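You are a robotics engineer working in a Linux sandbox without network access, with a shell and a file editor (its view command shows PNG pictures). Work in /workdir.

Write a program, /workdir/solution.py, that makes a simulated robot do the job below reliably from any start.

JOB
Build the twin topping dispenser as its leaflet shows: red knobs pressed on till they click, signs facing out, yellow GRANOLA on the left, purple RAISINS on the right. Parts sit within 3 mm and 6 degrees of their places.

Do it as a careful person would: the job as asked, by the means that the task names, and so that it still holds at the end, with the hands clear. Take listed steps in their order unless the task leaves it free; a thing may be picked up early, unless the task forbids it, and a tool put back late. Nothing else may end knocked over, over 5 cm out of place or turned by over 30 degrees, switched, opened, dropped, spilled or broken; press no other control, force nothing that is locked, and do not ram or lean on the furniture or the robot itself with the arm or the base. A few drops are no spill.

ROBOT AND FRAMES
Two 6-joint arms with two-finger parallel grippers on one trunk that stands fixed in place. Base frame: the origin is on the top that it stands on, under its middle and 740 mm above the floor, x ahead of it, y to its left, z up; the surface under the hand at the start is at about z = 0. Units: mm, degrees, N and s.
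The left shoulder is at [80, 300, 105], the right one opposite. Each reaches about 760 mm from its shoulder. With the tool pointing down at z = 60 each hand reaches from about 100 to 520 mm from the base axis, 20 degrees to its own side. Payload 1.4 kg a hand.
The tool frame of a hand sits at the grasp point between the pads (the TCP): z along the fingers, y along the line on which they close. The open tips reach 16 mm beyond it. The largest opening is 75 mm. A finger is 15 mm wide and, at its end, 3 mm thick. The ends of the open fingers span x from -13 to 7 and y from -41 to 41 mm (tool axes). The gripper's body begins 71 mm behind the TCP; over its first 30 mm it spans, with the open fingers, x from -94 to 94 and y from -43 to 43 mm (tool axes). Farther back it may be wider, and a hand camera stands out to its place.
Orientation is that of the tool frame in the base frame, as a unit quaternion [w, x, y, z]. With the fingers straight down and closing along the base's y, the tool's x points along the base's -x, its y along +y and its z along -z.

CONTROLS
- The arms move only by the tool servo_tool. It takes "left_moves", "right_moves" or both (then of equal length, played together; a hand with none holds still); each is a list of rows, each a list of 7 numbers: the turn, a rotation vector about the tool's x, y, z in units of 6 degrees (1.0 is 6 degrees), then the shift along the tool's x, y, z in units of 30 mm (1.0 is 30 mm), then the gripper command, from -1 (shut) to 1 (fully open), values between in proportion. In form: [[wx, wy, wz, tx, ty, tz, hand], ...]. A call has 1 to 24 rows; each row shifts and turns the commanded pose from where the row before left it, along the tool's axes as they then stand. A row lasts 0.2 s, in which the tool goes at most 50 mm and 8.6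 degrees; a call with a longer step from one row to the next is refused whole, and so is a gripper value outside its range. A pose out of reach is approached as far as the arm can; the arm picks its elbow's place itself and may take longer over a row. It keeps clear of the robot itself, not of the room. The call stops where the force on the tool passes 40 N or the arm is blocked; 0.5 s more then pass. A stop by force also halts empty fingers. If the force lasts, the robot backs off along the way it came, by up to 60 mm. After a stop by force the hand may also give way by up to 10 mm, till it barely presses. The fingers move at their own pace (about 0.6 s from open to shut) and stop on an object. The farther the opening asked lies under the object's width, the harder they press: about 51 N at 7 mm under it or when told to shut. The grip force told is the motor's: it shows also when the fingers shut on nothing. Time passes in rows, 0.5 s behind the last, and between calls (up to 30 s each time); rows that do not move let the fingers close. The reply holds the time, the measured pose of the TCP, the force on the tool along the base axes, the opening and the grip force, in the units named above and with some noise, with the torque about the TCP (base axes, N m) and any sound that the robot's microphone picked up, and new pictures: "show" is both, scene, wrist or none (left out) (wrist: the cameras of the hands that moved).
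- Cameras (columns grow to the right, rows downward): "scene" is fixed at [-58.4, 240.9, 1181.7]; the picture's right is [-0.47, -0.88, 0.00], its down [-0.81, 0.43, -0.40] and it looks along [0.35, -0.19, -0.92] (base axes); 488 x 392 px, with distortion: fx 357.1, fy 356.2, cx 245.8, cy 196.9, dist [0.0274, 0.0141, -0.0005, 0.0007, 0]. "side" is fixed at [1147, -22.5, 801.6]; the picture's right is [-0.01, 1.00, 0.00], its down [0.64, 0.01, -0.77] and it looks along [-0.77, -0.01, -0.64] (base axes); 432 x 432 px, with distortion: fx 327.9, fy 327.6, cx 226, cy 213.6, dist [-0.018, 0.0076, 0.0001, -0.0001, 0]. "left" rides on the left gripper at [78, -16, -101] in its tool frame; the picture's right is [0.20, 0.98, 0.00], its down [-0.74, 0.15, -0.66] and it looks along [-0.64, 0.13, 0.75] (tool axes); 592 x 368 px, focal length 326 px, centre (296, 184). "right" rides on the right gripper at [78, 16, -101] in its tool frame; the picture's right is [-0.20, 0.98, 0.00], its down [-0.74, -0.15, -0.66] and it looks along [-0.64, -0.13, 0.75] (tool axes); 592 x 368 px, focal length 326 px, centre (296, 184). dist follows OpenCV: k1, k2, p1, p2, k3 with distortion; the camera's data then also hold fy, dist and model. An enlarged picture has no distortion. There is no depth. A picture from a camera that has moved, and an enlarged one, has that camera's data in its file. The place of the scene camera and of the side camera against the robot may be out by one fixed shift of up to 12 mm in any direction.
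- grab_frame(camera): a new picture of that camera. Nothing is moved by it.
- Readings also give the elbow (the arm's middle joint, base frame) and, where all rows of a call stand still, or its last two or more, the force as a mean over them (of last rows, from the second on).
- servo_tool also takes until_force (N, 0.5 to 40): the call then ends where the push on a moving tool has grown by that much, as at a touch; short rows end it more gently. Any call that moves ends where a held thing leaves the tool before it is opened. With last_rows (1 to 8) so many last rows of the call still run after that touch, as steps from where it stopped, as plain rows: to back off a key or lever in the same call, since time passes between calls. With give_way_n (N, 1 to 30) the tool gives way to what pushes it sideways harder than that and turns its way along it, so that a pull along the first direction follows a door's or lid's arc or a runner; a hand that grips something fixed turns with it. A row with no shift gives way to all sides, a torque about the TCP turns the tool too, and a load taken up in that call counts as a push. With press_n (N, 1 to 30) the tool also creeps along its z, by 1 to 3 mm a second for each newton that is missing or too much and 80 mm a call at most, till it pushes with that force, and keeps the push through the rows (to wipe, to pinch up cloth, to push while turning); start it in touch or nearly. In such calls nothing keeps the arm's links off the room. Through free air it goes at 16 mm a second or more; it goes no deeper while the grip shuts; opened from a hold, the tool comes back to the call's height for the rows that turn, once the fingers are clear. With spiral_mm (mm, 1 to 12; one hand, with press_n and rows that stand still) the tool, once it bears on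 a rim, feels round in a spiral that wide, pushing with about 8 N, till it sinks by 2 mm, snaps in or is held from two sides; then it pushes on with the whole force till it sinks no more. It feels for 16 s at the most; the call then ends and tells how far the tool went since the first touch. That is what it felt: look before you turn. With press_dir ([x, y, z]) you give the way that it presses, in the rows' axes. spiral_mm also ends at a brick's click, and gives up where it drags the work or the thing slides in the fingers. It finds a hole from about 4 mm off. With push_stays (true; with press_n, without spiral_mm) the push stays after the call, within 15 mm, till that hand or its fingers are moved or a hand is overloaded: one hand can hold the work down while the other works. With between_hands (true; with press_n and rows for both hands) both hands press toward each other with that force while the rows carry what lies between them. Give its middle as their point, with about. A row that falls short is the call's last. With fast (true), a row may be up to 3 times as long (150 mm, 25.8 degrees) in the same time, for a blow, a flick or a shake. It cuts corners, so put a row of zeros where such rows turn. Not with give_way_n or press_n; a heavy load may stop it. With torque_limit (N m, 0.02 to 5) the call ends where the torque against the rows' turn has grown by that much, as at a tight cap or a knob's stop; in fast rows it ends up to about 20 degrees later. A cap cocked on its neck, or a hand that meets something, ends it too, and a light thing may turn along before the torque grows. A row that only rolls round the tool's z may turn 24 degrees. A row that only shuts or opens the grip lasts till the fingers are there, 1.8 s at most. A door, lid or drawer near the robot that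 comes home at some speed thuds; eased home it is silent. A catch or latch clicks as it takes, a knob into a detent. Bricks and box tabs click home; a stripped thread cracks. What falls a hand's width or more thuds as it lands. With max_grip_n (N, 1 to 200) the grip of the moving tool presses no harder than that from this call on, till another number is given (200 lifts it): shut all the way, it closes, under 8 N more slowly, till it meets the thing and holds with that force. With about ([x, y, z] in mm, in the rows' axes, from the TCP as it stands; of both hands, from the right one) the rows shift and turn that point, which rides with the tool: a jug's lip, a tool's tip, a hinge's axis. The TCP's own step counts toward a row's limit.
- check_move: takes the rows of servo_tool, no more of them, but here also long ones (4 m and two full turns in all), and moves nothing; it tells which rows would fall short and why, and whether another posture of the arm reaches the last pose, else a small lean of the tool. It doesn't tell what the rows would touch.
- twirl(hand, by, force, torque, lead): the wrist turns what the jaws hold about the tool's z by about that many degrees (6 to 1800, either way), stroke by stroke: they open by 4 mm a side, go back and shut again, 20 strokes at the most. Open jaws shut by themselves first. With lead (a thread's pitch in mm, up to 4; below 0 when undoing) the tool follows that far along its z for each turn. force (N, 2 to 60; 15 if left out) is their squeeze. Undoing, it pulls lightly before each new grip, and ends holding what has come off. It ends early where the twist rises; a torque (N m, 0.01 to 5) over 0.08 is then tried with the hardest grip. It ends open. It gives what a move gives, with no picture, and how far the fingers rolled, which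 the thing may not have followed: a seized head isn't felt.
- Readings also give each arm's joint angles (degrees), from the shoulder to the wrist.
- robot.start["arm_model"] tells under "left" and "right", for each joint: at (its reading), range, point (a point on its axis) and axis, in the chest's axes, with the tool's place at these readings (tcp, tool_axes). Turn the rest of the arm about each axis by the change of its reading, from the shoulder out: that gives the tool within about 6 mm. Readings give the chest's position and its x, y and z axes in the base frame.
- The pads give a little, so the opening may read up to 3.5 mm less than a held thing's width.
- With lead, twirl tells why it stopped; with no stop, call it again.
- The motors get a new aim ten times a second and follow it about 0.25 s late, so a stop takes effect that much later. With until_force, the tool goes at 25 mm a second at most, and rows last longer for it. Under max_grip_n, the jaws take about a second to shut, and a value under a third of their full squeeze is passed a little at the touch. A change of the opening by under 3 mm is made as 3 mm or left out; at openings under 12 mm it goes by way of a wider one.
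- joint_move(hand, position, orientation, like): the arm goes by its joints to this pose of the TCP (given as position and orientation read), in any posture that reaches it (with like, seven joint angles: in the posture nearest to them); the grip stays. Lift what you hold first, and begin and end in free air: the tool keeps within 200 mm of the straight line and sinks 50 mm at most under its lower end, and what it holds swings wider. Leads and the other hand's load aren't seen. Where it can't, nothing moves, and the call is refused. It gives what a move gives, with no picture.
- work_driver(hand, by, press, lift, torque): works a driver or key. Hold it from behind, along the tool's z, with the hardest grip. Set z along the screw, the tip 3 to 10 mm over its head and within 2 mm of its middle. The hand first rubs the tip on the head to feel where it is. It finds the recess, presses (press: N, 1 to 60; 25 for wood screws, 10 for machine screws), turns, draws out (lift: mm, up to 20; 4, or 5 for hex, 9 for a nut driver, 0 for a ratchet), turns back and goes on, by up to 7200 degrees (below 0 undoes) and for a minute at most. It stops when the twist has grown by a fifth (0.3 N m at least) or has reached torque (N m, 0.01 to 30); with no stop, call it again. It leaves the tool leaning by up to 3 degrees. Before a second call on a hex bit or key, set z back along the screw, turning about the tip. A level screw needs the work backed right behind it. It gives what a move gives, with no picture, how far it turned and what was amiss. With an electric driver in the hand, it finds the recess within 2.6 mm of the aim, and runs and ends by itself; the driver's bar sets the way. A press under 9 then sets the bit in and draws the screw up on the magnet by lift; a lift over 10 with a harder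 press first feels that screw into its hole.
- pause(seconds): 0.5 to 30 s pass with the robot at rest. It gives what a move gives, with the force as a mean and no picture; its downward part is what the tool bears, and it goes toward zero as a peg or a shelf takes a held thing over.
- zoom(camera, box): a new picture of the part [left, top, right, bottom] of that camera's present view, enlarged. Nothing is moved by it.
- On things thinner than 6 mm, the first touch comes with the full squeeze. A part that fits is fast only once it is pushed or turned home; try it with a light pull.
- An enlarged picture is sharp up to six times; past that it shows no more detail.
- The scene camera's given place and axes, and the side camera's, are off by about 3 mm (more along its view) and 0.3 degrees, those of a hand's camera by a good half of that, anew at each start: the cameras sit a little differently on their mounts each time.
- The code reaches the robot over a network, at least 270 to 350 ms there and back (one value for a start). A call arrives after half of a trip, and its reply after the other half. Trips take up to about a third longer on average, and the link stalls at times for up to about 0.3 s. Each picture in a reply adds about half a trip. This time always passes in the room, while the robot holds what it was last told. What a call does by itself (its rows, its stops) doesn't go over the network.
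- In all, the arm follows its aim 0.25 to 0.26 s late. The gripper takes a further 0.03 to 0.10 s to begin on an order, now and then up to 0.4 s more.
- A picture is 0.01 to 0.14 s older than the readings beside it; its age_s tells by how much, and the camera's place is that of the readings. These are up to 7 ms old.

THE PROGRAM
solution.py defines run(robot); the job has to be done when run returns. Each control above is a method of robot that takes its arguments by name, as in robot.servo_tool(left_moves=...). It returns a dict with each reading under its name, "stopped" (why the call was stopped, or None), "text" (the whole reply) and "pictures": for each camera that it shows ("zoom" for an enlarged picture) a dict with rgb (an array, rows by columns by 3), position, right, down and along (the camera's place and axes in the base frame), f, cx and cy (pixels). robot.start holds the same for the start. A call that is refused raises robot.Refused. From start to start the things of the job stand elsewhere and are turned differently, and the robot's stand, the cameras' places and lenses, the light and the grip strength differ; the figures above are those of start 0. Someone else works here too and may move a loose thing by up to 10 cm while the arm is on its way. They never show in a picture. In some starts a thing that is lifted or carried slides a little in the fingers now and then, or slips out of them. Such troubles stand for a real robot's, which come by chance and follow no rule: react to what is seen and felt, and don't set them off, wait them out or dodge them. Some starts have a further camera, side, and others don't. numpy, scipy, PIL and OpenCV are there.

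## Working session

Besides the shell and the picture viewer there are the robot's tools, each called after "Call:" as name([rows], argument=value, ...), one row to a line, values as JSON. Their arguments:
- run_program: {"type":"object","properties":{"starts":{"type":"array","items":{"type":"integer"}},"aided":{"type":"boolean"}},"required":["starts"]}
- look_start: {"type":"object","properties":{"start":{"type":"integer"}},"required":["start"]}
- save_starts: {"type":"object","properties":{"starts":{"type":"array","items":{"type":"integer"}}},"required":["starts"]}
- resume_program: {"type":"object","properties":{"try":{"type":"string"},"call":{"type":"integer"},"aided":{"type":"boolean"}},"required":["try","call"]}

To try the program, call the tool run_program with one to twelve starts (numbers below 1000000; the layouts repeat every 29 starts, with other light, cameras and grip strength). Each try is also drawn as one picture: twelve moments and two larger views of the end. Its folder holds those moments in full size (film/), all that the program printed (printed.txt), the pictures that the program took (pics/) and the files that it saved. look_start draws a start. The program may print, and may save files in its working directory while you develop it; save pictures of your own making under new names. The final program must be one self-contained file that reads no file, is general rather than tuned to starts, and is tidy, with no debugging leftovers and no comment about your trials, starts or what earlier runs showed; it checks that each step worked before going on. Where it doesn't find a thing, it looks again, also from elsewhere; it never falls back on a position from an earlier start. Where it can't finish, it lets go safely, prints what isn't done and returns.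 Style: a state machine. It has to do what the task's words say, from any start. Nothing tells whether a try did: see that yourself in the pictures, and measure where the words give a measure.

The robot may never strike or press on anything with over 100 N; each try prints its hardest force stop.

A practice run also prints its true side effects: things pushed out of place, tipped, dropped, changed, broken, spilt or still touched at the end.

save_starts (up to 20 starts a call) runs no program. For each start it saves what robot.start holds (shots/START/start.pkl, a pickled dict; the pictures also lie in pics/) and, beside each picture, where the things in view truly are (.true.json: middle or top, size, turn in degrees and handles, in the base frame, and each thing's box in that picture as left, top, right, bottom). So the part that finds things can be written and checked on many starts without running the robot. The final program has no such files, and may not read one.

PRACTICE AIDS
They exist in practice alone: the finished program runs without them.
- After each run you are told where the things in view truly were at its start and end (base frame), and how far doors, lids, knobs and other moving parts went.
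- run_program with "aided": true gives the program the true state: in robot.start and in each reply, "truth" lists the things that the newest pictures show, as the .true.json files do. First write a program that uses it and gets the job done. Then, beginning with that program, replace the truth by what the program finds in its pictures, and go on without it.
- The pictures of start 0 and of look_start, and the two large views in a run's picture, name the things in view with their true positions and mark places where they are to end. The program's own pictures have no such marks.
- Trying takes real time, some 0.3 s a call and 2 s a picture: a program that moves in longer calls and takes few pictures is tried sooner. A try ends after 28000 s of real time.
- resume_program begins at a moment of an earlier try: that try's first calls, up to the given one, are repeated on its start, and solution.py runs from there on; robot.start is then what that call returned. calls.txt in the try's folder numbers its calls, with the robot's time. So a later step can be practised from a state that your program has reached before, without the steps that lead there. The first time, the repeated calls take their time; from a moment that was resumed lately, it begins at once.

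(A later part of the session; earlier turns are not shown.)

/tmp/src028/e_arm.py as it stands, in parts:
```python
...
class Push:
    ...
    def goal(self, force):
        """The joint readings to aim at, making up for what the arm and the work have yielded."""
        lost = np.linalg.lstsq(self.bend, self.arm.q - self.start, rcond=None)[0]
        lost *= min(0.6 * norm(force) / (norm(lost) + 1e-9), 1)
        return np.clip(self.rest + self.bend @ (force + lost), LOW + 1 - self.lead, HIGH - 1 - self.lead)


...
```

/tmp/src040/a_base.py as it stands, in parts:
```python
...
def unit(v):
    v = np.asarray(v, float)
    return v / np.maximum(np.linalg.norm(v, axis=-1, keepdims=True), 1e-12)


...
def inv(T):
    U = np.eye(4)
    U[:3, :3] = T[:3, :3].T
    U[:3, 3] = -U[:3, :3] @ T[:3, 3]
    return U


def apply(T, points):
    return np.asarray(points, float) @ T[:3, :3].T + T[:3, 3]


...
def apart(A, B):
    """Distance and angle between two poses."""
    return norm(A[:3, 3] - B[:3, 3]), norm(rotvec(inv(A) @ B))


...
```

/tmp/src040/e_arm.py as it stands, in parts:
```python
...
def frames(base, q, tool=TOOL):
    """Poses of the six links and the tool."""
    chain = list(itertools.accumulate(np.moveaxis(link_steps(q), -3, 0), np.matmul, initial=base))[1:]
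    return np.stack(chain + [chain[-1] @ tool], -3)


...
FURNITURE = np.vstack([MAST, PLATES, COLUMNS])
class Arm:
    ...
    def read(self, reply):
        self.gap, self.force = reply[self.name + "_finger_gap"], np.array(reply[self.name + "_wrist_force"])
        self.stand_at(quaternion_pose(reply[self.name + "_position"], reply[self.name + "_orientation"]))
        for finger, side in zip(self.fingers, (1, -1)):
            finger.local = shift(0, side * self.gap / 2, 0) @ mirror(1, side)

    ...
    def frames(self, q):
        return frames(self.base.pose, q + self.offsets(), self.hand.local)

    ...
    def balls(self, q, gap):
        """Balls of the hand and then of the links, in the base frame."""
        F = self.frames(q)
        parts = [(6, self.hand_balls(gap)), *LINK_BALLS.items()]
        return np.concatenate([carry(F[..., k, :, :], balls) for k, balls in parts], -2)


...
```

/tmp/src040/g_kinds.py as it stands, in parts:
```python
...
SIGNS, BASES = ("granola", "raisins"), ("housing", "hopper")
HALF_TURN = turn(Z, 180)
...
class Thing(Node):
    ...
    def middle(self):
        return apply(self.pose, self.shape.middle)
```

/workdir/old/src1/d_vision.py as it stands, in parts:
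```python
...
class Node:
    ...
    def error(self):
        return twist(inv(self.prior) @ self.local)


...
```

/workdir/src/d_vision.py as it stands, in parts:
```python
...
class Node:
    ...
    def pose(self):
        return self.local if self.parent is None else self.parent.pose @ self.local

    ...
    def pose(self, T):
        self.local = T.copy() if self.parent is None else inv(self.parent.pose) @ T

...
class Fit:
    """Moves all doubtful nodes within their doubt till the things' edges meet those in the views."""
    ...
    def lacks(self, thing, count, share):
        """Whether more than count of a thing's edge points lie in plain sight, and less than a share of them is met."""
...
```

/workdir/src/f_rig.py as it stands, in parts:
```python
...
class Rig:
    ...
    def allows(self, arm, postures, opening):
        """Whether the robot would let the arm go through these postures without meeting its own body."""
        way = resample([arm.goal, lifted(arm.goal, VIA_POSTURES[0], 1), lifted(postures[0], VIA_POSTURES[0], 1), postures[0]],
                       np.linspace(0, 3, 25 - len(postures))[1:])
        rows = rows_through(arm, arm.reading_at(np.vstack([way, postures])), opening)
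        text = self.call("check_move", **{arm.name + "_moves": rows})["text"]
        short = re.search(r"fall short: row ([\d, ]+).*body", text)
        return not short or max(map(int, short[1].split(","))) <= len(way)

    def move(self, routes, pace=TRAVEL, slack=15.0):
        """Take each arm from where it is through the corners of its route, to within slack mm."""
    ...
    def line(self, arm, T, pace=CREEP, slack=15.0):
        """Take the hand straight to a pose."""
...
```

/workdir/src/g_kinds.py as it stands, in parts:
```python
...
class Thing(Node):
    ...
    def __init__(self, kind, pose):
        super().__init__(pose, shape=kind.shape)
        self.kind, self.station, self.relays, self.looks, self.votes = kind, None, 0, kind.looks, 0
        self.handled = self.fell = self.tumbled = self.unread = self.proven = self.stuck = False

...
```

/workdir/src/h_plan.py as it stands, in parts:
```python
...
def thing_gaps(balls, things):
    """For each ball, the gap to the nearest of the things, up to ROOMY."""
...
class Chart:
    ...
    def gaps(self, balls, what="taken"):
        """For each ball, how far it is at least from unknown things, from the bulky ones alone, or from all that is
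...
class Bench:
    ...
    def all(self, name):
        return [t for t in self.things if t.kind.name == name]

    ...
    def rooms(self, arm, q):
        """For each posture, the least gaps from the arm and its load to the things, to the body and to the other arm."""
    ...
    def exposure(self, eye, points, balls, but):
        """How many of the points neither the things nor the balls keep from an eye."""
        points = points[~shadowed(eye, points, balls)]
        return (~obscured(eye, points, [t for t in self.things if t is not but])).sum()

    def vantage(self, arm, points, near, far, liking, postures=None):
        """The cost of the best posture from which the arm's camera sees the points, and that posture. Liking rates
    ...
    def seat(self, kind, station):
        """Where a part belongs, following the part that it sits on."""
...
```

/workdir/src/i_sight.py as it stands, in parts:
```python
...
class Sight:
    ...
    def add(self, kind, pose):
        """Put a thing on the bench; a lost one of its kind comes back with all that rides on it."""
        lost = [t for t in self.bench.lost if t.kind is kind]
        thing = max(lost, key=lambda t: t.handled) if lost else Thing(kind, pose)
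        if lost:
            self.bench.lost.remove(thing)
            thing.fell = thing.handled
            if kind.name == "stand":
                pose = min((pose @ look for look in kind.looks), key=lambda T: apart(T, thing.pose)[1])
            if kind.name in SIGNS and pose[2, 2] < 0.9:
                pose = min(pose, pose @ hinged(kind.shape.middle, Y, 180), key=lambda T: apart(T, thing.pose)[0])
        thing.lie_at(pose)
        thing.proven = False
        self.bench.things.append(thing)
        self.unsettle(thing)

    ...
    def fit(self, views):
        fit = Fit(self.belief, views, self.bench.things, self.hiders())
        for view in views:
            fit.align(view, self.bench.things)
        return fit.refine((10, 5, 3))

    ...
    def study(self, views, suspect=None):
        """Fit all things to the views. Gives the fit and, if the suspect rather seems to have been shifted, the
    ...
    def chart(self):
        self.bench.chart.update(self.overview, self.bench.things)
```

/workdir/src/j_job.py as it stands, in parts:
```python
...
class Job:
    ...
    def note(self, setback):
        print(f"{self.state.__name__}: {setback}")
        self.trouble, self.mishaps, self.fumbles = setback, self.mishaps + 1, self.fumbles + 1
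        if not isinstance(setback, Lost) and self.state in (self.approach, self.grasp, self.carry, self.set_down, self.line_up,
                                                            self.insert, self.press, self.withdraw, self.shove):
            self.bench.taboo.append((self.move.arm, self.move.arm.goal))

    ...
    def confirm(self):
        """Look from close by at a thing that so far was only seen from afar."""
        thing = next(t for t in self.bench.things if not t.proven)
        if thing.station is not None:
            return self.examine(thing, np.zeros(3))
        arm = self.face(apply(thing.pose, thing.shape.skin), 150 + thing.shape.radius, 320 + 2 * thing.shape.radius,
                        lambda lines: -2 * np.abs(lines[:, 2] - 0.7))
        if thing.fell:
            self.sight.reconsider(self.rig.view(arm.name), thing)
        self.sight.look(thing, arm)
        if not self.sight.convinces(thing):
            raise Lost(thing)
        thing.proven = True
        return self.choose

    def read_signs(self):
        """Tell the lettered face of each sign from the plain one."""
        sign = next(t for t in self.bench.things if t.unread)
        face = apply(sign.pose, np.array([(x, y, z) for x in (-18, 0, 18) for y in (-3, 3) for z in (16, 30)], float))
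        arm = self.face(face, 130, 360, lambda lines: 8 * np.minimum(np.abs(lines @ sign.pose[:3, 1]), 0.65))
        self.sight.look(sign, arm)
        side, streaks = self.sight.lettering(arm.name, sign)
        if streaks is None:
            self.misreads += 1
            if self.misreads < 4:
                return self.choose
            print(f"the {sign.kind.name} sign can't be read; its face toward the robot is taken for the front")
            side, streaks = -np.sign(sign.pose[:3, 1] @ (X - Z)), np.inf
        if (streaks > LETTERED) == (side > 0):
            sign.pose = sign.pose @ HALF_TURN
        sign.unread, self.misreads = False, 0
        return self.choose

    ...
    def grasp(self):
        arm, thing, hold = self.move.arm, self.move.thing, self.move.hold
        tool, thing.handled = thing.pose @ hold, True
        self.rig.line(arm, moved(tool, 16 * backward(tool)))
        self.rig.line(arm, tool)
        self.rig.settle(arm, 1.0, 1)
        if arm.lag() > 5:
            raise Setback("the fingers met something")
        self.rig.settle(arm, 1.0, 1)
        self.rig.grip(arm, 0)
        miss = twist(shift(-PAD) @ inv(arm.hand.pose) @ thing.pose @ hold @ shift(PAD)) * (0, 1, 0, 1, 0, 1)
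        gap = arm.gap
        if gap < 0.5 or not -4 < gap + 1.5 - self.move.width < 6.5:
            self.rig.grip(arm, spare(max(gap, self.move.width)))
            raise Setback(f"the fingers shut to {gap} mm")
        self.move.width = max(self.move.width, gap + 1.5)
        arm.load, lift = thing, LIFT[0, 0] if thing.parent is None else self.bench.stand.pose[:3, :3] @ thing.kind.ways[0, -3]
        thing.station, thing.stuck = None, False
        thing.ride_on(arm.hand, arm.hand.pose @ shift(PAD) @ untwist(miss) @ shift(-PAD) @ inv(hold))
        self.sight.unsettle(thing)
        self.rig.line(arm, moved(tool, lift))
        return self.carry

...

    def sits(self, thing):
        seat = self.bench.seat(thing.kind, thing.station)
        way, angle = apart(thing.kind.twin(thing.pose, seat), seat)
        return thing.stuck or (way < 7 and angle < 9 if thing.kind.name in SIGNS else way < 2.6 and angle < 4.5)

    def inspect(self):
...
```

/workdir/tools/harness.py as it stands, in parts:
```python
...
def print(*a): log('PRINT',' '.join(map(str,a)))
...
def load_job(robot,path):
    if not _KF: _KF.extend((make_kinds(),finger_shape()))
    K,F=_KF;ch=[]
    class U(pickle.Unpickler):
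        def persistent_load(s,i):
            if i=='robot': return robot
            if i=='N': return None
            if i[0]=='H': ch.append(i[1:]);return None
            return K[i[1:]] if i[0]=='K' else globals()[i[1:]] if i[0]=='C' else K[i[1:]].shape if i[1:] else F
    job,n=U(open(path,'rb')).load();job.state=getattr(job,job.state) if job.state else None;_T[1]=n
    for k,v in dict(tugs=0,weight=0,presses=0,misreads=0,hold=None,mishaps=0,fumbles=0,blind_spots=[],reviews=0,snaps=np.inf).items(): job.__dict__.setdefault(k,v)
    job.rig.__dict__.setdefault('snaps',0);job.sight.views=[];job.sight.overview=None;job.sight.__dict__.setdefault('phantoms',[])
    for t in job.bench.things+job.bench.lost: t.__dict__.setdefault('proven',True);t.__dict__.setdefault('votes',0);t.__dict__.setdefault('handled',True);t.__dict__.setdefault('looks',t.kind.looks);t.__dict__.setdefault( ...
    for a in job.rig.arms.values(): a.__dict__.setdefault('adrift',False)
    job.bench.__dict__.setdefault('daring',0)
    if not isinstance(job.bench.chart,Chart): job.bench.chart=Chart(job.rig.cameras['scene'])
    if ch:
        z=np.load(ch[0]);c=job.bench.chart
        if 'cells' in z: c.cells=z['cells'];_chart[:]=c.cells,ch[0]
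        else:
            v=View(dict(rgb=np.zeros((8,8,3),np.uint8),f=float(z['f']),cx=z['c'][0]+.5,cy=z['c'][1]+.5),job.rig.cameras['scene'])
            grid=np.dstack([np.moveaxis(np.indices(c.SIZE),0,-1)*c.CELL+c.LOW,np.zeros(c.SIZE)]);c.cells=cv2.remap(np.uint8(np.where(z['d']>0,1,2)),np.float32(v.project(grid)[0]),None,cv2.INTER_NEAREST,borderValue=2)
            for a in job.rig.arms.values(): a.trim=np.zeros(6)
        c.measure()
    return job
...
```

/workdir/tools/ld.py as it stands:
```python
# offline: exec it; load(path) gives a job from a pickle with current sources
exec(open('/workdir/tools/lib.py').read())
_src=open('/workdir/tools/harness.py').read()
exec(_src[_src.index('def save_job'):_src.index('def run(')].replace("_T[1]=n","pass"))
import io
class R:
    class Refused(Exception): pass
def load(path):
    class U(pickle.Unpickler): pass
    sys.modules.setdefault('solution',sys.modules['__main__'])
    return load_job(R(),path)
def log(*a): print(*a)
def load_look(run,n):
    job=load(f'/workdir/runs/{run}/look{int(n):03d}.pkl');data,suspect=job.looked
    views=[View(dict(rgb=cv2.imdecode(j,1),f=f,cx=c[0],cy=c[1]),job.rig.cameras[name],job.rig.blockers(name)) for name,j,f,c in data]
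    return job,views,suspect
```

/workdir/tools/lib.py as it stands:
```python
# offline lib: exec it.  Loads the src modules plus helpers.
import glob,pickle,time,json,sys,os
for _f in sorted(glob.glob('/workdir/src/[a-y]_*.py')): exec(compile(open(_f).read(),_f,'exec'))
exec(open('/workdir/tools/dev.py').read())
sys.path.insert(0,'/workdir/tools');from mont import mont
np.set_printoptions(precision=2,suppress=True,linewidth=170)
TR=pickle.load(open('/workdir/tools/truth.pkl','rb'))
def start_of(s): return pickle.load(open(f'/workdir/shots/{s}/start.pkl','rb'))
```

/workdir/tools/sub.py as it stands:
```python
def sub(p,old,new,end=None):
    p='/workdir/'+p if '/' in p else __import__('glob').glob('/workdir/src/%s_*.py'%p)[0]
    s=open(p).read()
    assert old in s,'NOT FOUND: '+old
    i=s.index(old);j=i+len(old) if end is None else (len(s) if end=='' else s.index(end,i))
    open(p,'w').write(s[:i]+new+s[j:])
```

```bash
cd /workdir && grep "c11[2-5]\|c11[89]\|c13[56]" runs/040_start74/log.txt | grep TEXT | cut -c1-420; cat > /tmp/r3.py <<'E'
exec(open('/workdir/tools/ld.py').read())
import glob
print(sorted(int(f.split('job')[-1][:-4]) for f in glob.glob('/workdir/runs/040_start74/job1??.pkl'))[:14])
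job=load('/workdir/runs/040_start74/job116.pkl');b=job.bench;a=job.arms[0]
print(a.q.round(),a.goal.round(),[(q.round()) for _,q in b.taboo])
job=load('/workdir/runs/040_start74/job134.pkl');b=job.bench;a=job.arms[0]
q=b.taboo[-1][1];print('failed goal',q.round(),a.frames(q)[6][:3,2:].round(2).T,b.rooms(a,q[None]).round())
for q in (q,):
    B=a.balls(q,45.)
    print(sorted([(round(thing_gaps(B,[t]).min()),t.kind.name,int(thing_gaps(B,[t]).argmin()),len(B)) for t in b.things])[:3],(B[:,2]-B[:,3]).min(), b.chart.gaps(B).min(),b.chart.gaps(B,'bulky').min(),[(t.middle.round(),t.station) for t in b.all('pan')],b.all('leaflet')[0].pose[:3,3] if b.all('leaflet') else None)
E
python /tmp/r3.py; ls runs/040_start74/film | head -20
```

```text
 232.5 c112 TEXT left hand would fall short: row 3, 4, 5, 6, 7, 8, 9, 10, 11, 12, 13, 14, 15, 16, 17, 18, 19, 20, 21, 22, 23, 24 (row 3: the arm would meet the robot's body; short by 11.0 mm and 2.0 degrees; another posture of the arm reaches the last pose)
 232.5 c113 TEXT left hand would fall short: row 3, 4, 5, 6, 7, 8, 9, 10, 11, 12, 13, 14, 15, 16, 17, 18, 19, 20, 21, 22, 23, 24 (row 3: the arm would meet the robot's body; short by 11.0 mm and 2.0 degrees; another posture of the arm reaches the last pose)
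 232.5 c114 TEXT left hand would fall short: row 3, 4, 5, 6, 7, 8, 9, 10, 11, 12, 13, 14, 15, 16, 17, 18, 19, 20, 21, 22, 23, 24 (row 3: the arm would meet the robot's body; short by 11.0 mm and 2.0 degrees; another posture of the arm reaches the last pose)
 232.5 c115 TEXT left hand would fall short: row 3, 4, 5, 6, 7, 8, 9, 10, 11, 12, 13, 14, 15, 16, 17, 18, 19, 20, 21, 22, 23, 24 (row 3: the arm would meet the robot's body; short by 11.0 mm and 2.0 degrees; another posture of the arm reaches the last pose)
[100, 106, 111, 112, 113, 114, 116, 134, 151, 166, 176, 190]
[ 59. -14.  67.  55.   1.  -0.] [ 60. -15.  68.  55.   0.   0.] [array([ -9.,  23., 106.,  65.,  -2., -11.]), array([-22.,  14., 117.,  61.,   8.,  20.]), array([ -8.,  31.,  98.,  73.,  -3., -10.]), array([-23.,  23., 111.,  67.,  10.,  17.])]
failed goal [  28.    1.  104.   49.    6. -115.] [[  0.28   0.26  -0.93]
 [441.19 448.1  137.3 ]] [[ 12. 206. 505.]]
[(26, 'chute', 84, 100), (45, 'chute', 0, 100), (45, 'cover', 0, 100)] 52.60989070549759 -10.0 -10.0 [(array([406., 357.,  11.]), None), (array([161.,   9.,  21.]), 0)] [575.18 -34.75   1.08]
00_0s.png
01_68s.png
02_130s.png
03_185s.png
04_301s.png
05_466s.png
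06_735s.png
07_960s.png
08_1183s.png
09_1386s.png
10_1704s.png
11_2085s.png
```

View /workdir/runs/040_start74/film/04_301s.png

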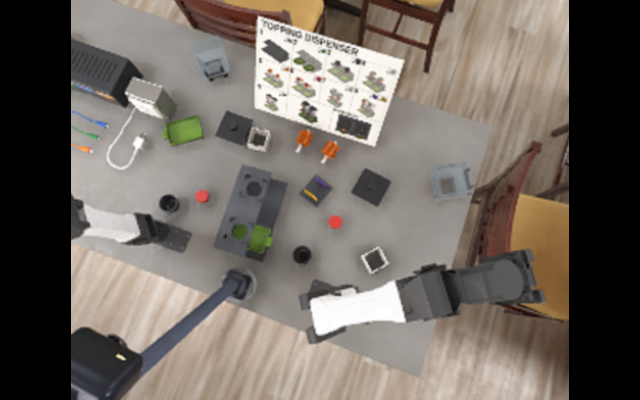

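```bash
cd /workdir && python - <<'E'
exec(open('/workdir/tools/sub.py').read())
sub('f','''        """Whether the robot would let the arm go through these postures without meeting its own body."""''','''        """Whether the robot would let the arm go through these postures without meeting its own body. If it bars
        the way there from early on, that tells nothing against them."""''')
sub('f','''        return not short or max(map(int, short[1].split(","))) <= len(way)
''','''        barred = {int(row) for row in short[1].split(",")} if short else set()
        return max(barred, default=0) <= len(way) or barred >= {*range(2 * len(way) // 3, len(way) + 1)}
''')
sub('j','''        return thing.stuck or (way < 7 and angle < 9 if thing.kind.name in SIGNS else way < 2.6 and angle < 4.5)
''','''        most = 3.6 if thing.passed and thing.kind.name != "pan" else 2.6
        return thing.stuck or (way < 7 and angle < 9 if thing.kind.name in SIGNS else way < most and angle < 4.5)
''')
sub('j','''    def sits(self, thing):
''','''    def sits(self, thing):
        """Whether a part is seen in its seat. One that has passed a close look is given the benefit of a poorer one."""
''')
sub('j','''        thing.proven = True
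        if not self.sits(thing):
            if thing.kind.name != "pan" or np.abs(error[[0, 1, 2, 3, 5]]).max() > 2.5:
                thing.station = None
''','''        thing.proven, thing.passed = True, self.sits(thing)
        if not thing.passed and (thing.kind.name != "pan" or np.abs(error[[0, 1, 2, 3, 5]]).max() > 2.5):
            thing.station = None
''')
sub('j','''        thing.station, thing.stuck = None, False
''','''        thing.station, thing.stuck, thing.passed = None, False, False
''')
sub('g','self.proven = self.stuck = False','self.proven = self.passed = self.stuck = False')
sub('tools/harness.py',"t.__dict__.setdefault('stuck',False);","t.__dict__.setdefault('stuck',False);t.__dict__.setdefault('passed',False);")
E
cat > /tmp/r4.py <<'E'
exec(open('/workdir/tools/ld.py').read())
for n in (140,143,146):
    job,views,sus=load_look('040_start67',n);fit,ch=job.sight.study(views,sus);s=job.bench.stand
    print(n,fit.seen[s],round(fit.support[s],2),fit.lacks(s,60,.17),fit.lacks(s,0,.9))
import glob
for run,c in (('040_start65',703),('040_start62',732),('040_start77',664)):
    n=max(k for k in (int(f.split('job')[-1][:-4]) for f in glob.glob('/workdir/runs/%s/job*.pkl'%run)) if k<=c)
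    job=load('/workdir/runs/%s/job%d.pkl'%(run,n));b=job.bench;sign=b.all('granola')[0]
    face = apply(sign.pose, np.array([(x, y, z) for x in (-18, 0, 18) for y in (-3, 3) for z in (16, 30)], float))
    for k in range(3):
      t=time.time()
      for a in job.arms:
        cost,q=b.vantage(a,face,130,360,lambda lines: 8 * np.minimum(np.abs(lines @ sign.pose[:3, 1]), 0.65))
        eye=(a.frames(q)[6]@a.camera.local)[:3,3];line=unit(apply(inv(sign.pose),eye)-sign.shape.middle)
        print(run,n,a.name,round(cost,1),line.round(2),b.exposure(eye,face,FURNITURE,None),'%.2f'%(time.time()-t),end=' | ')
      print()
E
python /tmp/r4.py
```

```text
140 169 0.14 False False
143 192 0.16 False False
146 193 0.15 False FalseTraceback (most recent call last):
  File "/tmp/r4.py", line 7, in <module>
    n=max(k for k in (int(f.split('job')[-1][:-4]) for f in glob.glob('/workdir/runs/%s/job*.pkl'%run)) if k<=c)
  File "/tmp/r4.py", line 7, in <genexpr>
    n=max(k for k in (int(f.split('job')[-1][:-4]) for f in glob.glob('/workdir/runs/%s/job*.pkl'%run)) if k<=c)
                     ^^^^^^^^^^^^^^^^^^^^^^^^^^^^^^^^^^^^^^^^^^^^^^^^^^^^^^^^^^^^^^^^^^^^^^^^^^^^^^^^^^
  File "/tmp/r4.py", line 7, in <genexpr>
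    n=max(k for k in (int(f.split('job')[-1][:-4]) for f in glob.glob('/workdir/runs/%s/job*.pkl'%run)) if k<=c)
                      ~~~^^^^^^^^^^^^^^^^^^^^^^^^^
ValueError: invalid literal for int() with base 10: '_end'
```

```bash
cd /workdir && sed -i "s#job\*.pkl#job[0-9]*.pkl#" /tmp/r4.py && python /tmp/r4.py | tail -9
```

```text
040_start65 703 left -4.6 [0.72 0.5  0.48] 6 0.09 | 040_start65 703 right -4.1 [-0.64  0.45  0.62] 6 0.17 | 
040_start65 703 left -4.0 [0.76 0.46 0.45] 6 0.08 | 040_start65 703 right -4.2 [-0.58  0.48  0.66] 6 0.17 | 
040_start65 703 left -4.7 [0.77 0.53 0.34] 6 0.09 | 040_start65 703 right -4.1 [-0.54 -0.44  0.72] 6 0.17 | 
040_start62 728 left -3.3 [-0.53 -0.81  0.25] 0 0.06 | 040_start62 728 right inf [-0.28 -0.68  0.68] 0 0.15 | 
040_start62 728 left -3.8 [-0.85 -0.42  0.33] 6 0.05 | 040_start62 728 right -3.8 [-0.49 -0.57  0.66] 3 0.15 | 
040_start62 728 left -3.3 [-0.91 -0.37  0.19] 6 0.06 | 040_start62 728 right inf [-0.28 -0.68  0.68] 0 0.15 | 
040_start77 664 left -2.2 [-0.95 -0.26  0.17] 6 0.05 | 040_start77 664 right inf [ 0.18 -0.79  0.59] 0 0.12 | 
040_start77 664 left -3.0 [-0.78 -0.61  0.15] 0 0.05 | 040_start77 664 right inf [ 0.18 -0.79  0.59] 0 0.12 | 
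040_start77 664 left -2.2 [-0.89 -0.25  0.39] 6 0.05 | 040_start77 664 right -3.8 [ 0.86 -0.4   0.31] 6 0.11 | 
```

```bash
cd /workdir && cat > /tmp/r4.py <<'E'
exec(open('/workdir/tools/ld.py').read())
import glob
for run in sorted(glob.glob('/workdir/runs/04[0]_*')+glob.glob('/workdir/runs/03[678]_*')):
    ns=sorted(int(f.split('job')[-1][:-4]) for f in glob.glob(run+'/job[0-9]*.pkl'))
    job=load('%s/job%d.pkl'%(run,[n for n in ns if n>36][0]));b=job.bench;out=[]
    for sign in b.all('granola')+b.all('raisins'):
      face = apply(sign.pose, np.array([(x, y, z) for x in (-18, 0, 18) for y in (-3, 3) for z in (16, 30)], float))
      for k in range(2):
        cost,q,a=min([(*b.vantage(a,face,130,360,lambda lines: 8 * np.minimum(np.abs(lines @ sign.pose[:3, 1]), 0.65)),a) for a in job.arms],key=lambda o:o[0])
        eye=(a.frames(q)[6]@a.camera.local)[:3,3];line=unit(apply(inv(sign.pose),eye)-sign.shape.middle)
        out.append('%s %.2f/%d'%(a.name[0],line[1],b.exposure(eye,face,FURNITURE,None)))
    print(run[-11:],*out,sep='  ')
E
python /tmp/r4.py
```

```text
036_start32  l -0.63/6  l -0.68/6  l -0.66/6  l -0.68/6
036_start34  l 0.67/6  l 0.71/6  r -0.67/6  l -0.71/6
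036_start35  r -0.72/6  r -0.65/6  r -0.70/6  r -0.64/6
036_start37  r -0.63/6  r -0.58/6  r 0.63/6  r 0.69/6
036_start43  l -0.79/6  l -0.69/6  l -0.76/6  l -0.75/6
036_start44  l -0.79/6  l -0.67/6  l 0.65/6  l 0.72/6
036_start51  r -0.65/6  l -0.67/6  r -0.65/6  r -0.69/6
036_start88  r -0.73/6  r -0.69/6  r 0.69/6  r 0.69/6
037_start39  r 0.75/6  r 0.75/6  r -0.76/6  r -0.69/6
037_start40  r -0.63/6  r -0.62/6  l -0.73/6  r -0.65/6
037_start42  l -0.67/6  l -0.71/6  l -0.67/6  l -0.66/6
037_start45  r -0.64/6  r -0.67/6  r 0.61/6  r -0.75/6
037_start47  r -0.67/6  r -0.65/6  r -0.69/6  r -0.75/6
037_start48  r -0.68/5  l -0.55/0  l 0.29/6  l 0.29/6
037_start50  l -0.72/6  l -0.68/6  l 0.76/6  l 0.74/6
037_start60  r 0.64/6  r 0.63/6  r -0.64/6  r -0.73/6
038_start30  r 0.73/6  r 0.69/6  r 0.69/6  r 0.69/6
038_start31  r -0.62/6  r -0.64/6  r -0.64/6  r -0.72/6
038_start52  l -0.62/6  l -0.64/6  l -0.74/6  r -0.72/6
038_start53  r -0.84/6  r -0.64/6  l -0.77/6  r -0.66/6
038_start55  r -0.64/6  l -0.62/6  l -0.75/6  r -0.73/6
038_start56  r 0.65/6  l 0.62/6  r -0.65/6  r -0.77/6
038_start57  l -0.68/6  r -0.70/6  r -0.78/6  r -0.77/6
038_start68  l 0.69/6  r -0.65/6  r -0.71/6  r -0.81/6
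040_start62  r -0.61/6  r -0.63/6  r 0.65/6  r 0.66/6
040_start65  r 0.65/6  r 0.68/6  r 0.75/6  r 0.74/6
040_start67  r 0.67/6  r 0.67/6  r -0.69/6  r -0.69/6
040_start72  l -0.66/6  l -0.70/6  l 0.79/6  l 0.73/6
040_start74  r -0.67/6  r -0.67/6  r -0.66/6  r -0.71/6
040_start77  r -0.65/6  r -0.66/6  r -0.68/6  r -0.72/6
040_start81  l -0.64/6  r -0.67/6  r -0.74/6  l -0.75/6
040_start86  l -0.68/6  r -0.70/6  r -0.76/6  r -0.75/6
```

```bash
cd /workdir && python - <<'E'
exec(open('/workdir/tools/sub.py').read())
sub('i','''            if kind.name == "stand":
                pose = min((pose @ look for look in kind.looks), key=lambda T: apart(T, thing.pose)[1])
''','''            if kind.name in ("stand", *SIGNS):
                pose = min(pose, pose @ HALF_TURN, key=lambda T: apart(T, thing.pose)[1])
''')
sub('j','''            print(f"the {sign.kind.name} sign can't be read; its face toward the robot is taken for the front")
            side, streaks = -np.sign(sign.pose[:3, 1] @ (X - Z)), np.inf
''','''            print(f"the {sign.kind.name} sign can't be read; it is taken to face as it was left, or else toward the robot")
            side, streaks = -1 if sign.handled else -np.sign(sign.pose[:3, 1] @ (X - Z)), np.inf
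''')
sub('j','''        """Tell the lettered face of each sign from the plain one."""''','''        """Tell the lettered face of each sign from the plain one, before the dispenser stands in the way."""''')
E
(python tools/fake.py "[3,10,17,22]" > /tmp/f1.txt 2>&1 & python tools/fake.py "[6,15,24,25]" > /tmp/f2.txt 2>&1; wait); cat /tmp/f1.txt /tmp/f2.txt
```

```text
3 rows 894 [285, 87, 2, 0] pa142 ch156 ho155 wh170 kn207 ho290 ra236 gr360 co273
3 t908 cpu93 panL2 RpanL12 panR6 PpanL0 chuR2 houL0 wheL1 knoL0 RknoR4 knoR0 hopL2 RhopR5 hopL0 RraiL11 raiL2 RgraR11 graL2 covL0 covR0
10 rows 923 [271, 105, 0, 0] pa265 ch155 ho321 wh169 kn297 ho182 ra289 gr280 co278
10 t894 cpu119 panR1 RpanR7 panL2 chuR2 houR1 wheL3 wheR3 RknoL4 knoL0 RknoR4 knoR0 RhopL5 hopR0 RhopR7 hopR2 raiL2 graR2 covL0 covR0
17 rows 1097 [364, 144, 6, 0] pa300 ch152 ho159 wh195 kn298 ho362 gr396 ra324 co266
17 t986 cpu137 RpanR7 panR1 RpanL12 RpanL10 panL1 chuL2 houR0 houL0 wheL3 wheR3 RknoR4 knoL0 RknoR4 knoR0 RhopR5 hopR0 RhopL7 hopL0 RgraR11 graR3 RraiR11 raiL3 covL0 covR0
22 rows 1119 [358, 103, 0, 0] pa67 co289 ho193 ch155 wh206 kn207 ho279 ra345 gr349
22 t1046 cpu219 RpanR8 panR2 RcovL0 RhouL0 RpanL7 panL1 chuL2 houL0 houR0 RwheR5 wheL1 RwheL5 wheR1 RknoR4 knoL0 RknoR4 knoR0 hopL0 RhopR7 hopR1 RraiL11 raiL3 RgraL12 graL3 covL0 covR0
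6 rows 908 [268, 73, 8, 0] pa180 ch156 ho156 wh194 kn214 ho194 gr306 ra280 co397
6 t852 cpu111 RpanR5 panL1 RpanL9 panR3 chuL2 chuR2 houR0 houR2 wheR2 wheL3 knoR0 RknoR4 knoR0 hopR0 RhopL5 hopR1 graL2 RraiR10 raiR2 covR0
15 rows 764 [253, 93, 0, 0] pa147 ch153 ho197 wh177 kn258 ho268 ra300 gr348 co276
15 t776 cpu40 RpanR5 panL0 panL5 PpanR0 chuL2 houL0 wheL1 knoL0 knoL2 hopR1 hopL2 raiR3 RgraR10 graL2 covL0 covR0
24 rows 879 [310, 81, 0, 0] pa154 ch156 ho154 wh184 kn245 ho217 gr271 ra298 co269
24 t803 cpu55 panL0 panL2 chuR2 chuL2 houR0 houL0 wheL1 wheL3 knoL1 hopR1 RhopL8 hopL1 RgraR11 graL2 RraiR11 raiR3 covR0 covL0
25 rows 729 [229, 59, 0, 0] pa158 ch155 ho153 wh168 kn199 ho296 ra291 gr265 co270
25 t765 cpu40 panR1 panL2 chuR2 chuL4 houL0 wheL1 wheL2 knoL0 knoR0 hopR1 hopL1 raiR2 RgraL11 graL2 covR0 covL0
```

```bash
cd /workdir && python - <<'E'
exec(open('/workdir/tools/sub.py').read())
sub('j','''        if not isinstance(setback, Lost) and self.state in (''','''        reaching = (self.approach, self.grasp, self.carry, self.set_down, self.line_up, self.insert, self.press, self.withdraw,
                    self.shove)
        if self.state in reaching and (self.mishaps > 2 or not isinstance(setback, Lost)):
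''','''            self.bench.taboo.append((self.move.arm, self.move.arm.goal))''')
E
sed -n '/def note/,/def carrier/p' src/j_job.py
cp -r src /tmp/src041 && tools/mk.sh "dict(tmax=2600)"
```

```text
    def note(self, setback):
        print(f"{self.state.__name__}: {setback}")
        self.trouble, self.mishaps, self.fumbles = setback, self.mishaps + 1, self.fumbles + 1
        reaching = (self.approach, self.grasp, self.carry, self.set_down, self.line_up, self.insert, self.press, self.withdraw,
                    self.shove)
        if self.state in reaching and (self.mishaps > 2 or not isinstance(setback, Lost)):
            self.bench.taboo.append((self.move.arm, self.move.arm.goal))

    @property
    def carrier(self):
```

Call:
run_program(starts=[94,96,61,97,75,80,64,71], aided=true)

```text
start 94: the program ran to its end; ended at 1489 s after 936 calls; force stops 0; side effects: none; picture: runs/041_start94/film.png
truly, at the start (base frame, mm): dispenser stand middle [267.0, -58.0, 54.0], turned -83.0 degrees; catch pan middle [256.0, 312.0, 11.0], turned -17.0 degrees; black chute middle [144.0, 128.0, 19.0], turned 179.0 degrees; wheel housing middle [33.0, 122.0, 20.0], turned 98.0 degrees; paddle wheel middle [450.0, 14.0, 21.0], turned -109.0 degrees; clear hopper middle [517.0, 269.0, 53.0], turned -74.0 degrees; granola sign middle [403.0, -77.0, 22.0], turned -95.0 degrees; hopper cover middle [334.0, 157.0, 16.0], turned -90.0 degrees; catch pan middle [358.0, -515.0, 11.0], turned -90.0 degrees; black chute middle [2.0, -167.0, 19.0], turned 93.0 degrees; wheel housing middle [203.0, -276.0, 20.0], turned 152.0 degrees; paddle wheel middle [447.0, -166.0, 21.0], turned -91.0 degrees; clear hopper middle [550.0, -401.0, 53.0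], turned -112.0 degrees; raisins sign middle [455.0, -82.0, 22.0], turned -95.0 degrees; hopper cover middle [448.0, -260.0, 16.0], turned -90.0 degrees; red knob middle [66.0, -74.0, 15.0], turned 25.0 degrees
truly, at the end (base frame, mm): dispenser stand middle [268.0, -58.0, 54.0], turned -83.0 degrees; catch pan middle [248.0, -127.0, 21.0], turned -84.0 degrees; black chute middle [275.0, -122.0, 76.0], turned -161.0 degrees; wheel housing middle [260.0, 7.0, 115.0], turned -84.0 degrees; paddle wheel middle [248.0, 6.0, 127.0], turned -84.0 degrees; clear hopper middle [256.0, 7.0, 180.0], turned -85.0 degrees; granola sign middle [208.0, 3.0, 213.0], turned -85.0 degrees; hopper cover middle [259.0, 7.0, 241.0], turned -175.0 degrees; catch pan middle [233.0, 5.0, 21.0], turned -83.0 degrees; black chute middle [259.0, 8.0, 76.0], turned -173.0 degrees; wheel housing middle [274.0, -124.0, 115.0], turned 97.0 degrees; paddle wheel middle [263.0, -126.0, 127.0], turned -84.0 degrees; clear hopper middle [271.0, -124.0, 180.0], turned -84.0 degrees; raisins sign middle [224.0, -130.0, 213.0], turned -83.0 degrees; hopper cover middle [275.0, -124.0, 241.0], turned -84.0 degrees; red knob middle [206.0, 2.0, 126.0], turned 97.0 degrees
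placed 16 cpu 127 calls 936

start 96: the program ran to its end; ended at 1840 s after 1143 calls; force stops 0; side effects: none; picture: runs/041_start96/film.png
truly, at the start (base frame, mm): dispenser stand middle [306.0, -353.0, 54.0], turned 87.0 degrees; catch pan middle [308.0, 55.0, 11.0], turned -82.0 degrees; black chute middle [228.0, -145.0, 19.0], turned 49.0 degrees; wheel housing middle [82.0, -109.0, 20.0], turned -75.0 degrees; paddle wheel middle [452.0, -210.0, 21.0], turned -84.0 degrees; clear hopper middle [594.0, 32.0, 53.0], turned -83.0 degrees; granola sign middle [426.0, -292.0, 22.0], turned -93.0 degrees; hopper cover middle [463.0, -107.0, 16.0], turned 0.0 degrees; catch pan middle [216.0, -752.0, 11.0], turned 170.0 degrees; black chute middle [116.0, -592.0, 19.0], turned 178.0 degrees; wheel housing middle [158.0, -370.0, 20.0], turned -105.0 degrees; paddle wheel middle [456.0, -456.0, 21.0], turned -72.0 degrees; clear hopper middle [607.0, -664.0, 53.0], turned -126.0 degrees; raisins sign middle [478.0, -295.0, 22.0], turned -93.0 degrees; hopper cover middle [399.0, -581.0, 16.0], turned -112.0 degrees; red knob middle [255.0, -41.0, 15.0], turned -81.0 degrees
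truly, at the end (base frame, mm): dispenser stand middle [306.0, -353.0, 54.0], turned 87.0 degrees; catch pan middle [329.0, -421.0, 21.0], turned 87.0 degrees; black chute middle [302.0, -419.0, 76.0], turned 1.0 degrees; wheel housing middle [311.0, -286.0, 115.0], turned -93.0 degrees; paddle wheel middle [320.0, -286.0, 127.0], turned 87.0 degrees; clear hopper middle [306.0, -419.0, 180.0], turned 88.0 degrees; granola sign middle [352.0, -421.0, 213.0], turned 88.0 degrees; hopper cover middle [302.0, -418.0, 241.0], turned -2.0 degrees; catch pan middle [337.0, -288.0, 21.0], turned 87.0 degrees; black chute middle [309.0, -287.0, 76.0], turned -107.0 degrees; wheel housing middle [302.0, -419.0, 115.0], turned 87.0 degrees; paddle wheel middle [311.0, -420.0, 127.0], turned 87.0 degrees; clear hopper middle [314.0, -287.0, 180.0], turned 87.0 degrees; raisins sign middle [361.0, -290.0, 213.0], turned 87.0 degrees; hopper cover middle [309.0, -287.0, 241.0], turned -93.0 degrees; red knob middle [363.0, -288.0, 127.0], turned -93.0 degrees
placed 16 cpu 284 calls 1143

start 61: the program ran to its end; ended at 1608 s after 1088 calls; force stops 0; side effects: none; picture: runs/041_start61/film.png
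truly, at the start (base frame, mm): dispenser stand middle [233.0, 67.0, 54.0], turned -177.0 degrees; catch pan middle [385.0, 440.0, 11.0], turned 174.0 degrees; black chute middle [185.0, 254.0, 19.0], turned 143.0 degrees; wheel housing middle [377.0, 317.0, 20.0], turned -92.0 degrees; paddle wheel middle [466.0, 188.0, 21.0], turned -81.0 degrees; clear hopper middle [555.0, 510.0, 53.0], turned -149.0 degrees; granola sign middle [437.0, 72.0, 22.0], turned -67.0 degrees; hopper cover middle [485.0, 295.0, 16.0], turned -90.0 degrees; catch pan middle [326.0, -196.0, 11.0], turned -105.0 degrees; black chute middle [277.0, -83.0, 19.0], turned 52.0 degrees; wheel housing middle [178.0, -160.0, 20.0], turned -173.0 degrees; paddle wheel middle [482.0, -14.0, 21.0], turned -85.0 degrees; clear hopper middle [455.0, -343.0, 53.0], turned -122.0 degrees; raisins sign middle [484.0, 93.0, 22.0], turned -67.0 degrees; hopper cover middle [485.0, -115.0, 16.0], turned -90.0 degrees; red knob middle [203.0, 373.0, 15.0], turned 22.0 degrees
truly, at the end (base frame, mm): dispenser stand middle [233.0, 67.0, 54.0], turned -177.0 degrees; catch pan middle [297.0, 98.0, 21.0], turned -177.0 degrees; black chute middle [298.0, 71.0, 76.0], turned 131.0 degrees; wheel housing middle [168.0, 63.0, 115.0], turned -177.0 degrees; paddle wheel middle [168.0, 72.0, 127.0], turned -177.0 degrees; clear hopper middle [299.0, 75.0, 180.0], turned -177.0 degrees; granola sign middle [298.0, 123.0, 213.0], turned -177.0 degrees; hopper cover middle [167.0, 62.0, 241.0], turned -177.0 degrees; catch pan middle [165.0, 90.0, 21.0], turned -176.0 degrees; black chute middle [167.0, 63.0, 76.0], turned 101.0 degrees; wheel housing middle [300.0, 72.0, 115.0], turned -177.0 degrees; paddle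 wheel middle [299.0, 82.0, 127.0], turned -176.0 degrees; clear hopper middle [167.0, 66.0, 180.0], turned -177.0 degrees; raisins sign middle [164.0, 113.0, 213.0], turned -176.0 degrees; hopper cover middle [299.0, 70.0, 241.0], turned -87.0 degrees; red knob middle [296.0, 124.0, 127.0], turned 4.0 degrees
placed 16 cpu 194 calls 1088

start 97: the program ran to its end; ended at 1594 s after 980 calls; force stops 0; side effects: none; picture: runs/041_start97/film.png
truly, at the start (base frame, mm): dispenser stand middle [226.0, -101.0, 54.0], turned -104.0 degrees; catch pan middle [310.0, 204.0, 11.0], turned -82.0 degrees; black chute middle [135.0, 141.0, 19.0], turned -38.0 degrees; wheel housing middle [289.0, 313.0, 20.0], turned 173.0 degrees; paddle wheel middle [451.0, -10.0, 21.0], turned -93.0 degrees; clear hopper middle [522.0, 259.0, 53.0], turned 153.0 degrees; granola sign middle [414.0, -119.0, 22.0], turned -72.0 degrees; hopper cover middle [460.0, 92.0, 16.0], turned 107.0 degrees; catch pan middle [467.0, -521.0, 11.0], turned -52.0 degrees; black chute middle [298.0, -331.0, 19.0], turned 95.0 degrees; wheel housing middle [228.0, -498.0, 20.0], turned 140.0 degrees; paddle wheel middle [412.0, -207.0, 21.0], turned -100.0 degrees; clear hopper middle [626.0, -468.0, 53.0], turned -55.0 degrees; raisins sign middle [463.0, -103.0, 22.0], turned -72.0 degrees; hopper cover middle [409.0, -328.0, 16.0], turned -21.0 degrees; red knob middle [241.0, 82.0, 15.0], turned -86.0 degrees
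truly, at the end (base frame, mm): dispenser stand middle [226.0, -102.0, 54.0], turned -104.0 degrees; catch pan middle [216.0, -31.0, 21.0], turned -104.0 degrees; black chute middle [242.0, -38.0, 76.0], turned -38.0 degrees; wheel housing middle [242.0, -38.0, 115.0], turned 76.0 degrees; paddle wheel middle [231.0, -36.0, 127.0], turned -104.0 degrees; clear hopper middle [238.0, -36.0, 180.0], turned -104.0 degrees; granola sign middle [192.0, -24.0, 213.0], turned -104.0 degrees; hopper cover middle [210.0, -167.0, 241.0], turned 75.0 degrees; catch pan middle [184.0, -159.0, 21.0], turned -104.0 degrees; black chute middle [209.0, -165.0, 76.0], turned -175.0 degrees; wheel housing middle [210.0, -166.0, 115.0], turned -105.0 degrees; paddle wheel middle [200.0, -163.0, 127.0], turned -106.0 degrees; clear hopper middle [207.0, -166.0, 180.0], turned -105.0 degrees; raisins sign middle [161.0, -152.0, 213.0], turned -104.0 degrees; hopper cover middle [242.0, -37.0, 241.0], turned 76.0 degrees; red knob middle [190.0, -26.0, 127.0], turned -104.0 degrees
placed 16 cpu 197 calls 980

start 75: the program ran to its end; ended at 1884 s after 1183 calls; force stops 0; side effects: none; picture: runs/041_start75/film.png
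truly, at the start (base frame, mm): dispenser stand middle [287.0, -4.0, 54.0], turned 87.0 degrees; catch pan middle [451.0, 339.0, 11.0], turned -177.0 degrees; black chute middle [202.0, 282.0, 19.0], turned -153.0 degrees; wheel housing middle [376.0, 197.0, 20.0], turned 132.0 degrees; paddle wheel middle [467.0, 104.0, 21.0], turned -89.0 degrees; clear hopper middle [598.0, 355.0, 53.0], turned -52.0 degrees; granola sign middle [468.0, -1.0, 22.0], turned -106.0 degrees; hopper cover middle [485.0, 195.0, 16.0], turned -90.0 degrees; catch pan middle [282.0, -380.0, 11.0], turned -75.0 degrees; black chute middle [119.0, 0.0, 19.0], turned -169.0 degrees; wheel housing middle [280.0, -255.0, 20.0], turned 19.0 degrees; paddle wheel middle [488.0, -98.0, 21.0], turned -94.0 degrees; clear hopper middle [525.0, -361.0, 53.0], turned -97.0 degrees; raisins sign middle [518.0, -16.0, 22.0], turned -106.0 degrees; hopper cover middle [443.0, -215.0, 16.0], turned 96.0 degrees; red knob middle [183.0, 175.0, 15.0], turned 92.0 degrees
truly, at the end (base frame, mm): dispenser stand middle [232.0, 11.0, 54.0], turned 86.0 degrees; catch pan middle [263.0, 77.0, 21.0], turned 86.0 degrees; black chute middle [236.0, 77.0, 76.0], turned 84.0 degrees; wheel housing middle [237.0, 77.0, 115.0], turned 86.0 degrees; paddle wheel middle [238.0, -56.0, 127.0], turned 86.0 degrees; clear hopper middle [231.0, -55.0, 180.0], turned 86.0 degrees; granola sign middle [278.0, -57.0, 213.0], turned 86.0 degrees; hopper cover middle [235.0, 76.0, 241.0], turned -94.0 degrees; catch pan middle [255.0, -55.0, 21.0], turned 86.0 degrees; black chute middle [228.0, -55.0, 76.0], turned -83.0 degrees; wheel housing middle [228.0, -55.0, 115.0], turned -94.0 degrees; paddle wheel middle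 [246.0, 76.0, 127.0], turned 86.0 degrees; clear hopper middle [240.0, 76.0, 180.0], turned 86.0 degrees; raisins sign middle [286.0, 73.0, 213.0], turned 86.0 degrees; hopper cover middle [228.0, -55.0, 241.0], turned 176.0 degrees; red knob middle [280.0, -59.0, 127.0], turned -94.0 degrees
placed 16 cpu 252 calls 1183

start 80: the program ran to its end; ended at 1917 s after 1116 calls; force stops 0; side effects: none; picture: runs/041_start80/film.png
truly, at the start (base frame, mm): dispenser stand middle [287.0, 48.0, 54.0], turned 89.0 degrees; catch pan middle [314.0, 369.0, 11.0], turned 178.0 degrees; black chute middle [154.0, -38.0, 19.0], turned -17.0 degrees; wheel housing middle [238.0, 245.0, 20.0], turned 83.0 degrees; paddle wheel middle [501.0, 96.0, 21.0], turned -89.0 degrees; clear hopper middle [593.0, 294.0, 53.0], turned -172.0 degrees; granola sign middle [405.0, -17.0, 22.0], turned -97.0 degrees; hopper cover middle [461.0, 224.0, 16.0], turned 107.0 degrees; catch pan middle [327.0, -431.0, 11.0], turned -35.0 degrees; black chute middle [271.0, -173.0, 19.0], turned 42.0 degrees; wheel housing middle [376.0, -227.0, 20.0], turned -53.0 degrees; paddle wheel middle [501.0, -114.0, 21.0], turned -87.0 degrees; clear hopper middle [632.0, -334.0, 53.0], turned -82.0 degrees; raisins sign middle [457.0, -24.0, 22.0], turned -97.0 degrees; hopper cover middle [486.0, -206.0, 16.0], turned -88.0 degrees; red knob middle [147.0, 169.0, 15.0], turned -101.0 degrees
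truly, at the end (base frame, mm): dispenser stand middle [287.0, 48.0, 54.0], turned 89.0 degrees; catch pan middle [316.0, 113.0, 21.0], turned 89.0 degrees; black chute middle [288.0, 115.0, 76.0], turned 56.0 degrees; wheel housing middle [288.0, 114.0, 115.0], turned 89.0 degrees; paddle wheel middle [297.0, -20.0, 127.0], turned 89.0 degrees; clear hopper middle [290.0, -19.0, 180.0], turned 88.0 degrees; granola sign middle [336.0, -21.0, 213.0], turned 88.0 degrees; hopper cover middle [289.0, 114.0, 241.0], turned 89.0 degrees; catch pan middle [312.0, -20.0, 24.0], turned 89.0 degrees; black chute middle [286.0, -17.0, 76.0], turned 109.0 degrees; wheel housing middle [286.0, -19.0, 115.0], turned -91.0 degrees; paddle wheel middle [299.0, 114.0, 127.0], turned 89.0 degrees; clear hopper middle [292.0, 114.0, 180.0], turned 89.0 degrees; raisins sign middle [338.0, 113.0, 213.0], turned 88.0 degrees; hopper cover middle [286.0, -19.0, 241.0], turned -92.0 degrees; red knob middle [339.0, -21.0, 127.0], turned -90.0 degrees
placed 16 cpu 308 calls 1116

start 64: the program ran to its end; ended at 1512 s after 1014 calls; force stops 0; side effects: none; picture: runs/041_start64/film.png
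truly, at the start (base frame, mm): dispenser stand middle [327.0, -163.0, 54.0], turned -80.0 degrees; catch pan middle [363.0, 225.0, 11.0], turned 91.0 degrees; black chute middle [265.0, 91.0, 19.0], turned 5.0 degrees; wheel housing middle [170.0, 207.0, 20.0], turned 67.0 degrees; paddle wheel middle [379.0, 71.0, 21.0], turned -127.0 degrees; clear hopper middle [525.0, 263.0, 53.0], turned 82.0 degrees; granola sign middle [467.0, -124.0, 22.0], turned -91.0 degrees; hopper cover middle [492.0, 92.0, 16.0], turned -88.0 degrees; catch pan middle [289.0, -399.0, 11.0], turned 22.0 degrees; black chute middle [179.0, -140.0, 19.0], turned -93.0 degrees; wheel housing middle [106.0, -436.0, 20.0], turned 34.0 degrees; paddle wheel middle [493.0, -215.0, 21.0], turned -94.0 degrees; clear hopper middle [522.0, -556.0, 53.0], turned -101.0 degrees; raisins sign middle [519.0, -124.0, 22.0], turned -91.0 degrees; hopper cover middle [481.0, -420.0, 16.0], turned -157.0 degrees; red knob middle [142.0, -54.0, 15.0], turned -71.0 degrees
truly, at the end (base frame, mm): dispenser stand middle [327.0, -163.0, 54.0], turned -80.0 degrees; catch pan middle [289.0, -103.0, 21.0], turned -80.0 degrees; black chute middle [339.0, -228.0, 76.0], turned -44.0 degrees; wheel housing middle [315.0, -99.0, 115.0], turned 99.0 degrees; paddle wheel middle [305.0, -100.0, 127.0], turned -81.0 degrees; clear hopper middle [312.0, -100.0, 180.0], turned -81.0 degrees; granola sign middle [266.0, -108.0, 213.0], turned -81.0 degrees; hopper cover middle [317.0, -99.0, 241.0], turned -81.0 degrees; catch pan middle [311.0, -233.0, 21.0], turned -81.0 degrees; black chute middle [315.0, -98.0, 76.0], turned -98.0 degrees; wheel housing middle [338.0, -228.0, 115.0], turned -80.0 degrees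; paddle wheel middle [329.0, -229.0, 127.0], turned -80.0 degrees; clear hopper middle [335.0, -229.0, 180.0], turned -80.0 degrees; raisins sign middle [289.0, -237.0, 213.0], turned -81.0 degrees; hopper cover middle [339.0, -228.0, 241.0], turned -170.0 degrees; red knob middle [287.0, -236.0, 127.0], turned -80.0 degrees
placed 16 cpu 200 calls 1014

start 71: the program ran to its end; ended at 1212 s after 840 calls; force stops 0; side effects: none; picture: runs/041_start71/film.png
truly, at the start (base frame, mm): dispenser stand middle [322.0, 51.0, 54.0], turned -88.0 degrees; catch pan middle [153.0, 439.0, 11.0], turned -88.0 degrees; black chute middle [350.0, 290.0, 19.0], turned 20.0 degrees; wheel housing middle [502.0, 277.0, 20.0], turned -152.0 degrees; paddle wheel middle [485.0, 190.0, 21.0], turned -90.0 degrees; clear hopper middle [568.0, 402.0, 53.0], turned -54.0 degrees; granola sign middle [471.0, 111.0, 22.0], turned -87.0 degrees; hopper cover middle [349.0, 416.0, 16.0], turned -98.0 degrees; catch pan middle [128.0, -138.0, 11.0], turned 47.0 degrees; black chute middle [149.0, 189.0, 19.0], turned 165.0 degrees; wheel housing middle [324.0, -169.0, 20.0], turned 52.0 degrees; paddle wheel middle [497.0, 1.0, 21.0], turned -99.0 degrees; clear hopper middle [492.0, -285.0, 53.0], turned 1.0 degrees; raisins sign middle [523.0, 114.0, 22.0], turned -87.0 degrees; hopper cover middle [494.0, -132.0, 16.0], turned -94.0 degrees; red knob middle [248.0, 317.0, 15.0], turned 56.0 degrees
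truly, at the end (base frame, mm): dispenser stand middle [322.0, 51.0, 54.0], turned -88.0 degrees; catch pan middle [293.0, 116.0, 21.0], turned -88.0 degrees; black chute middle [323.0, -15.0, 76.0], turned -69.0 degrees; wheel housing middle [319.0, 117.0, 115.0], turned -88.0 degrees; paddle wheel middle [308.0, 116.0, 127.0], turned -89.0 degrees; clear hopper middle [315.0, 117.0, 180.0], turned -89.0 degrees; granola sign middle [268.0, 116.0, 213.0], turned -89.0 degrees; hopper cover middle [319.0, 116.0, 241.0], turned -179.0 degrees; catch pan middle [298.0, -15.0, 21.0], turned -88.0 degrees; black chute middle [320.0, 117.0, 76.0], turned 151.0 degrees; wheel housing middle [324.0, -15.0, 115.0], turned 92.0 degrees; paddle wheel middle [313.0, -15.0, 127.0], turned -89.0 degrees; clear hopper middle [320.0, -16.0, 180.0], turned -88.0 degrees; raisins sign middle [274.0, -18.0, 213.0], turned -88.0 degrees; hopper cover middle [323.0, -16.0, 241.0], turned -88.0 degrees; red knob middle [265.0, 115.0, 126.0], turned 91.0 degrees
placed 16 cpu 116 calls 840
```

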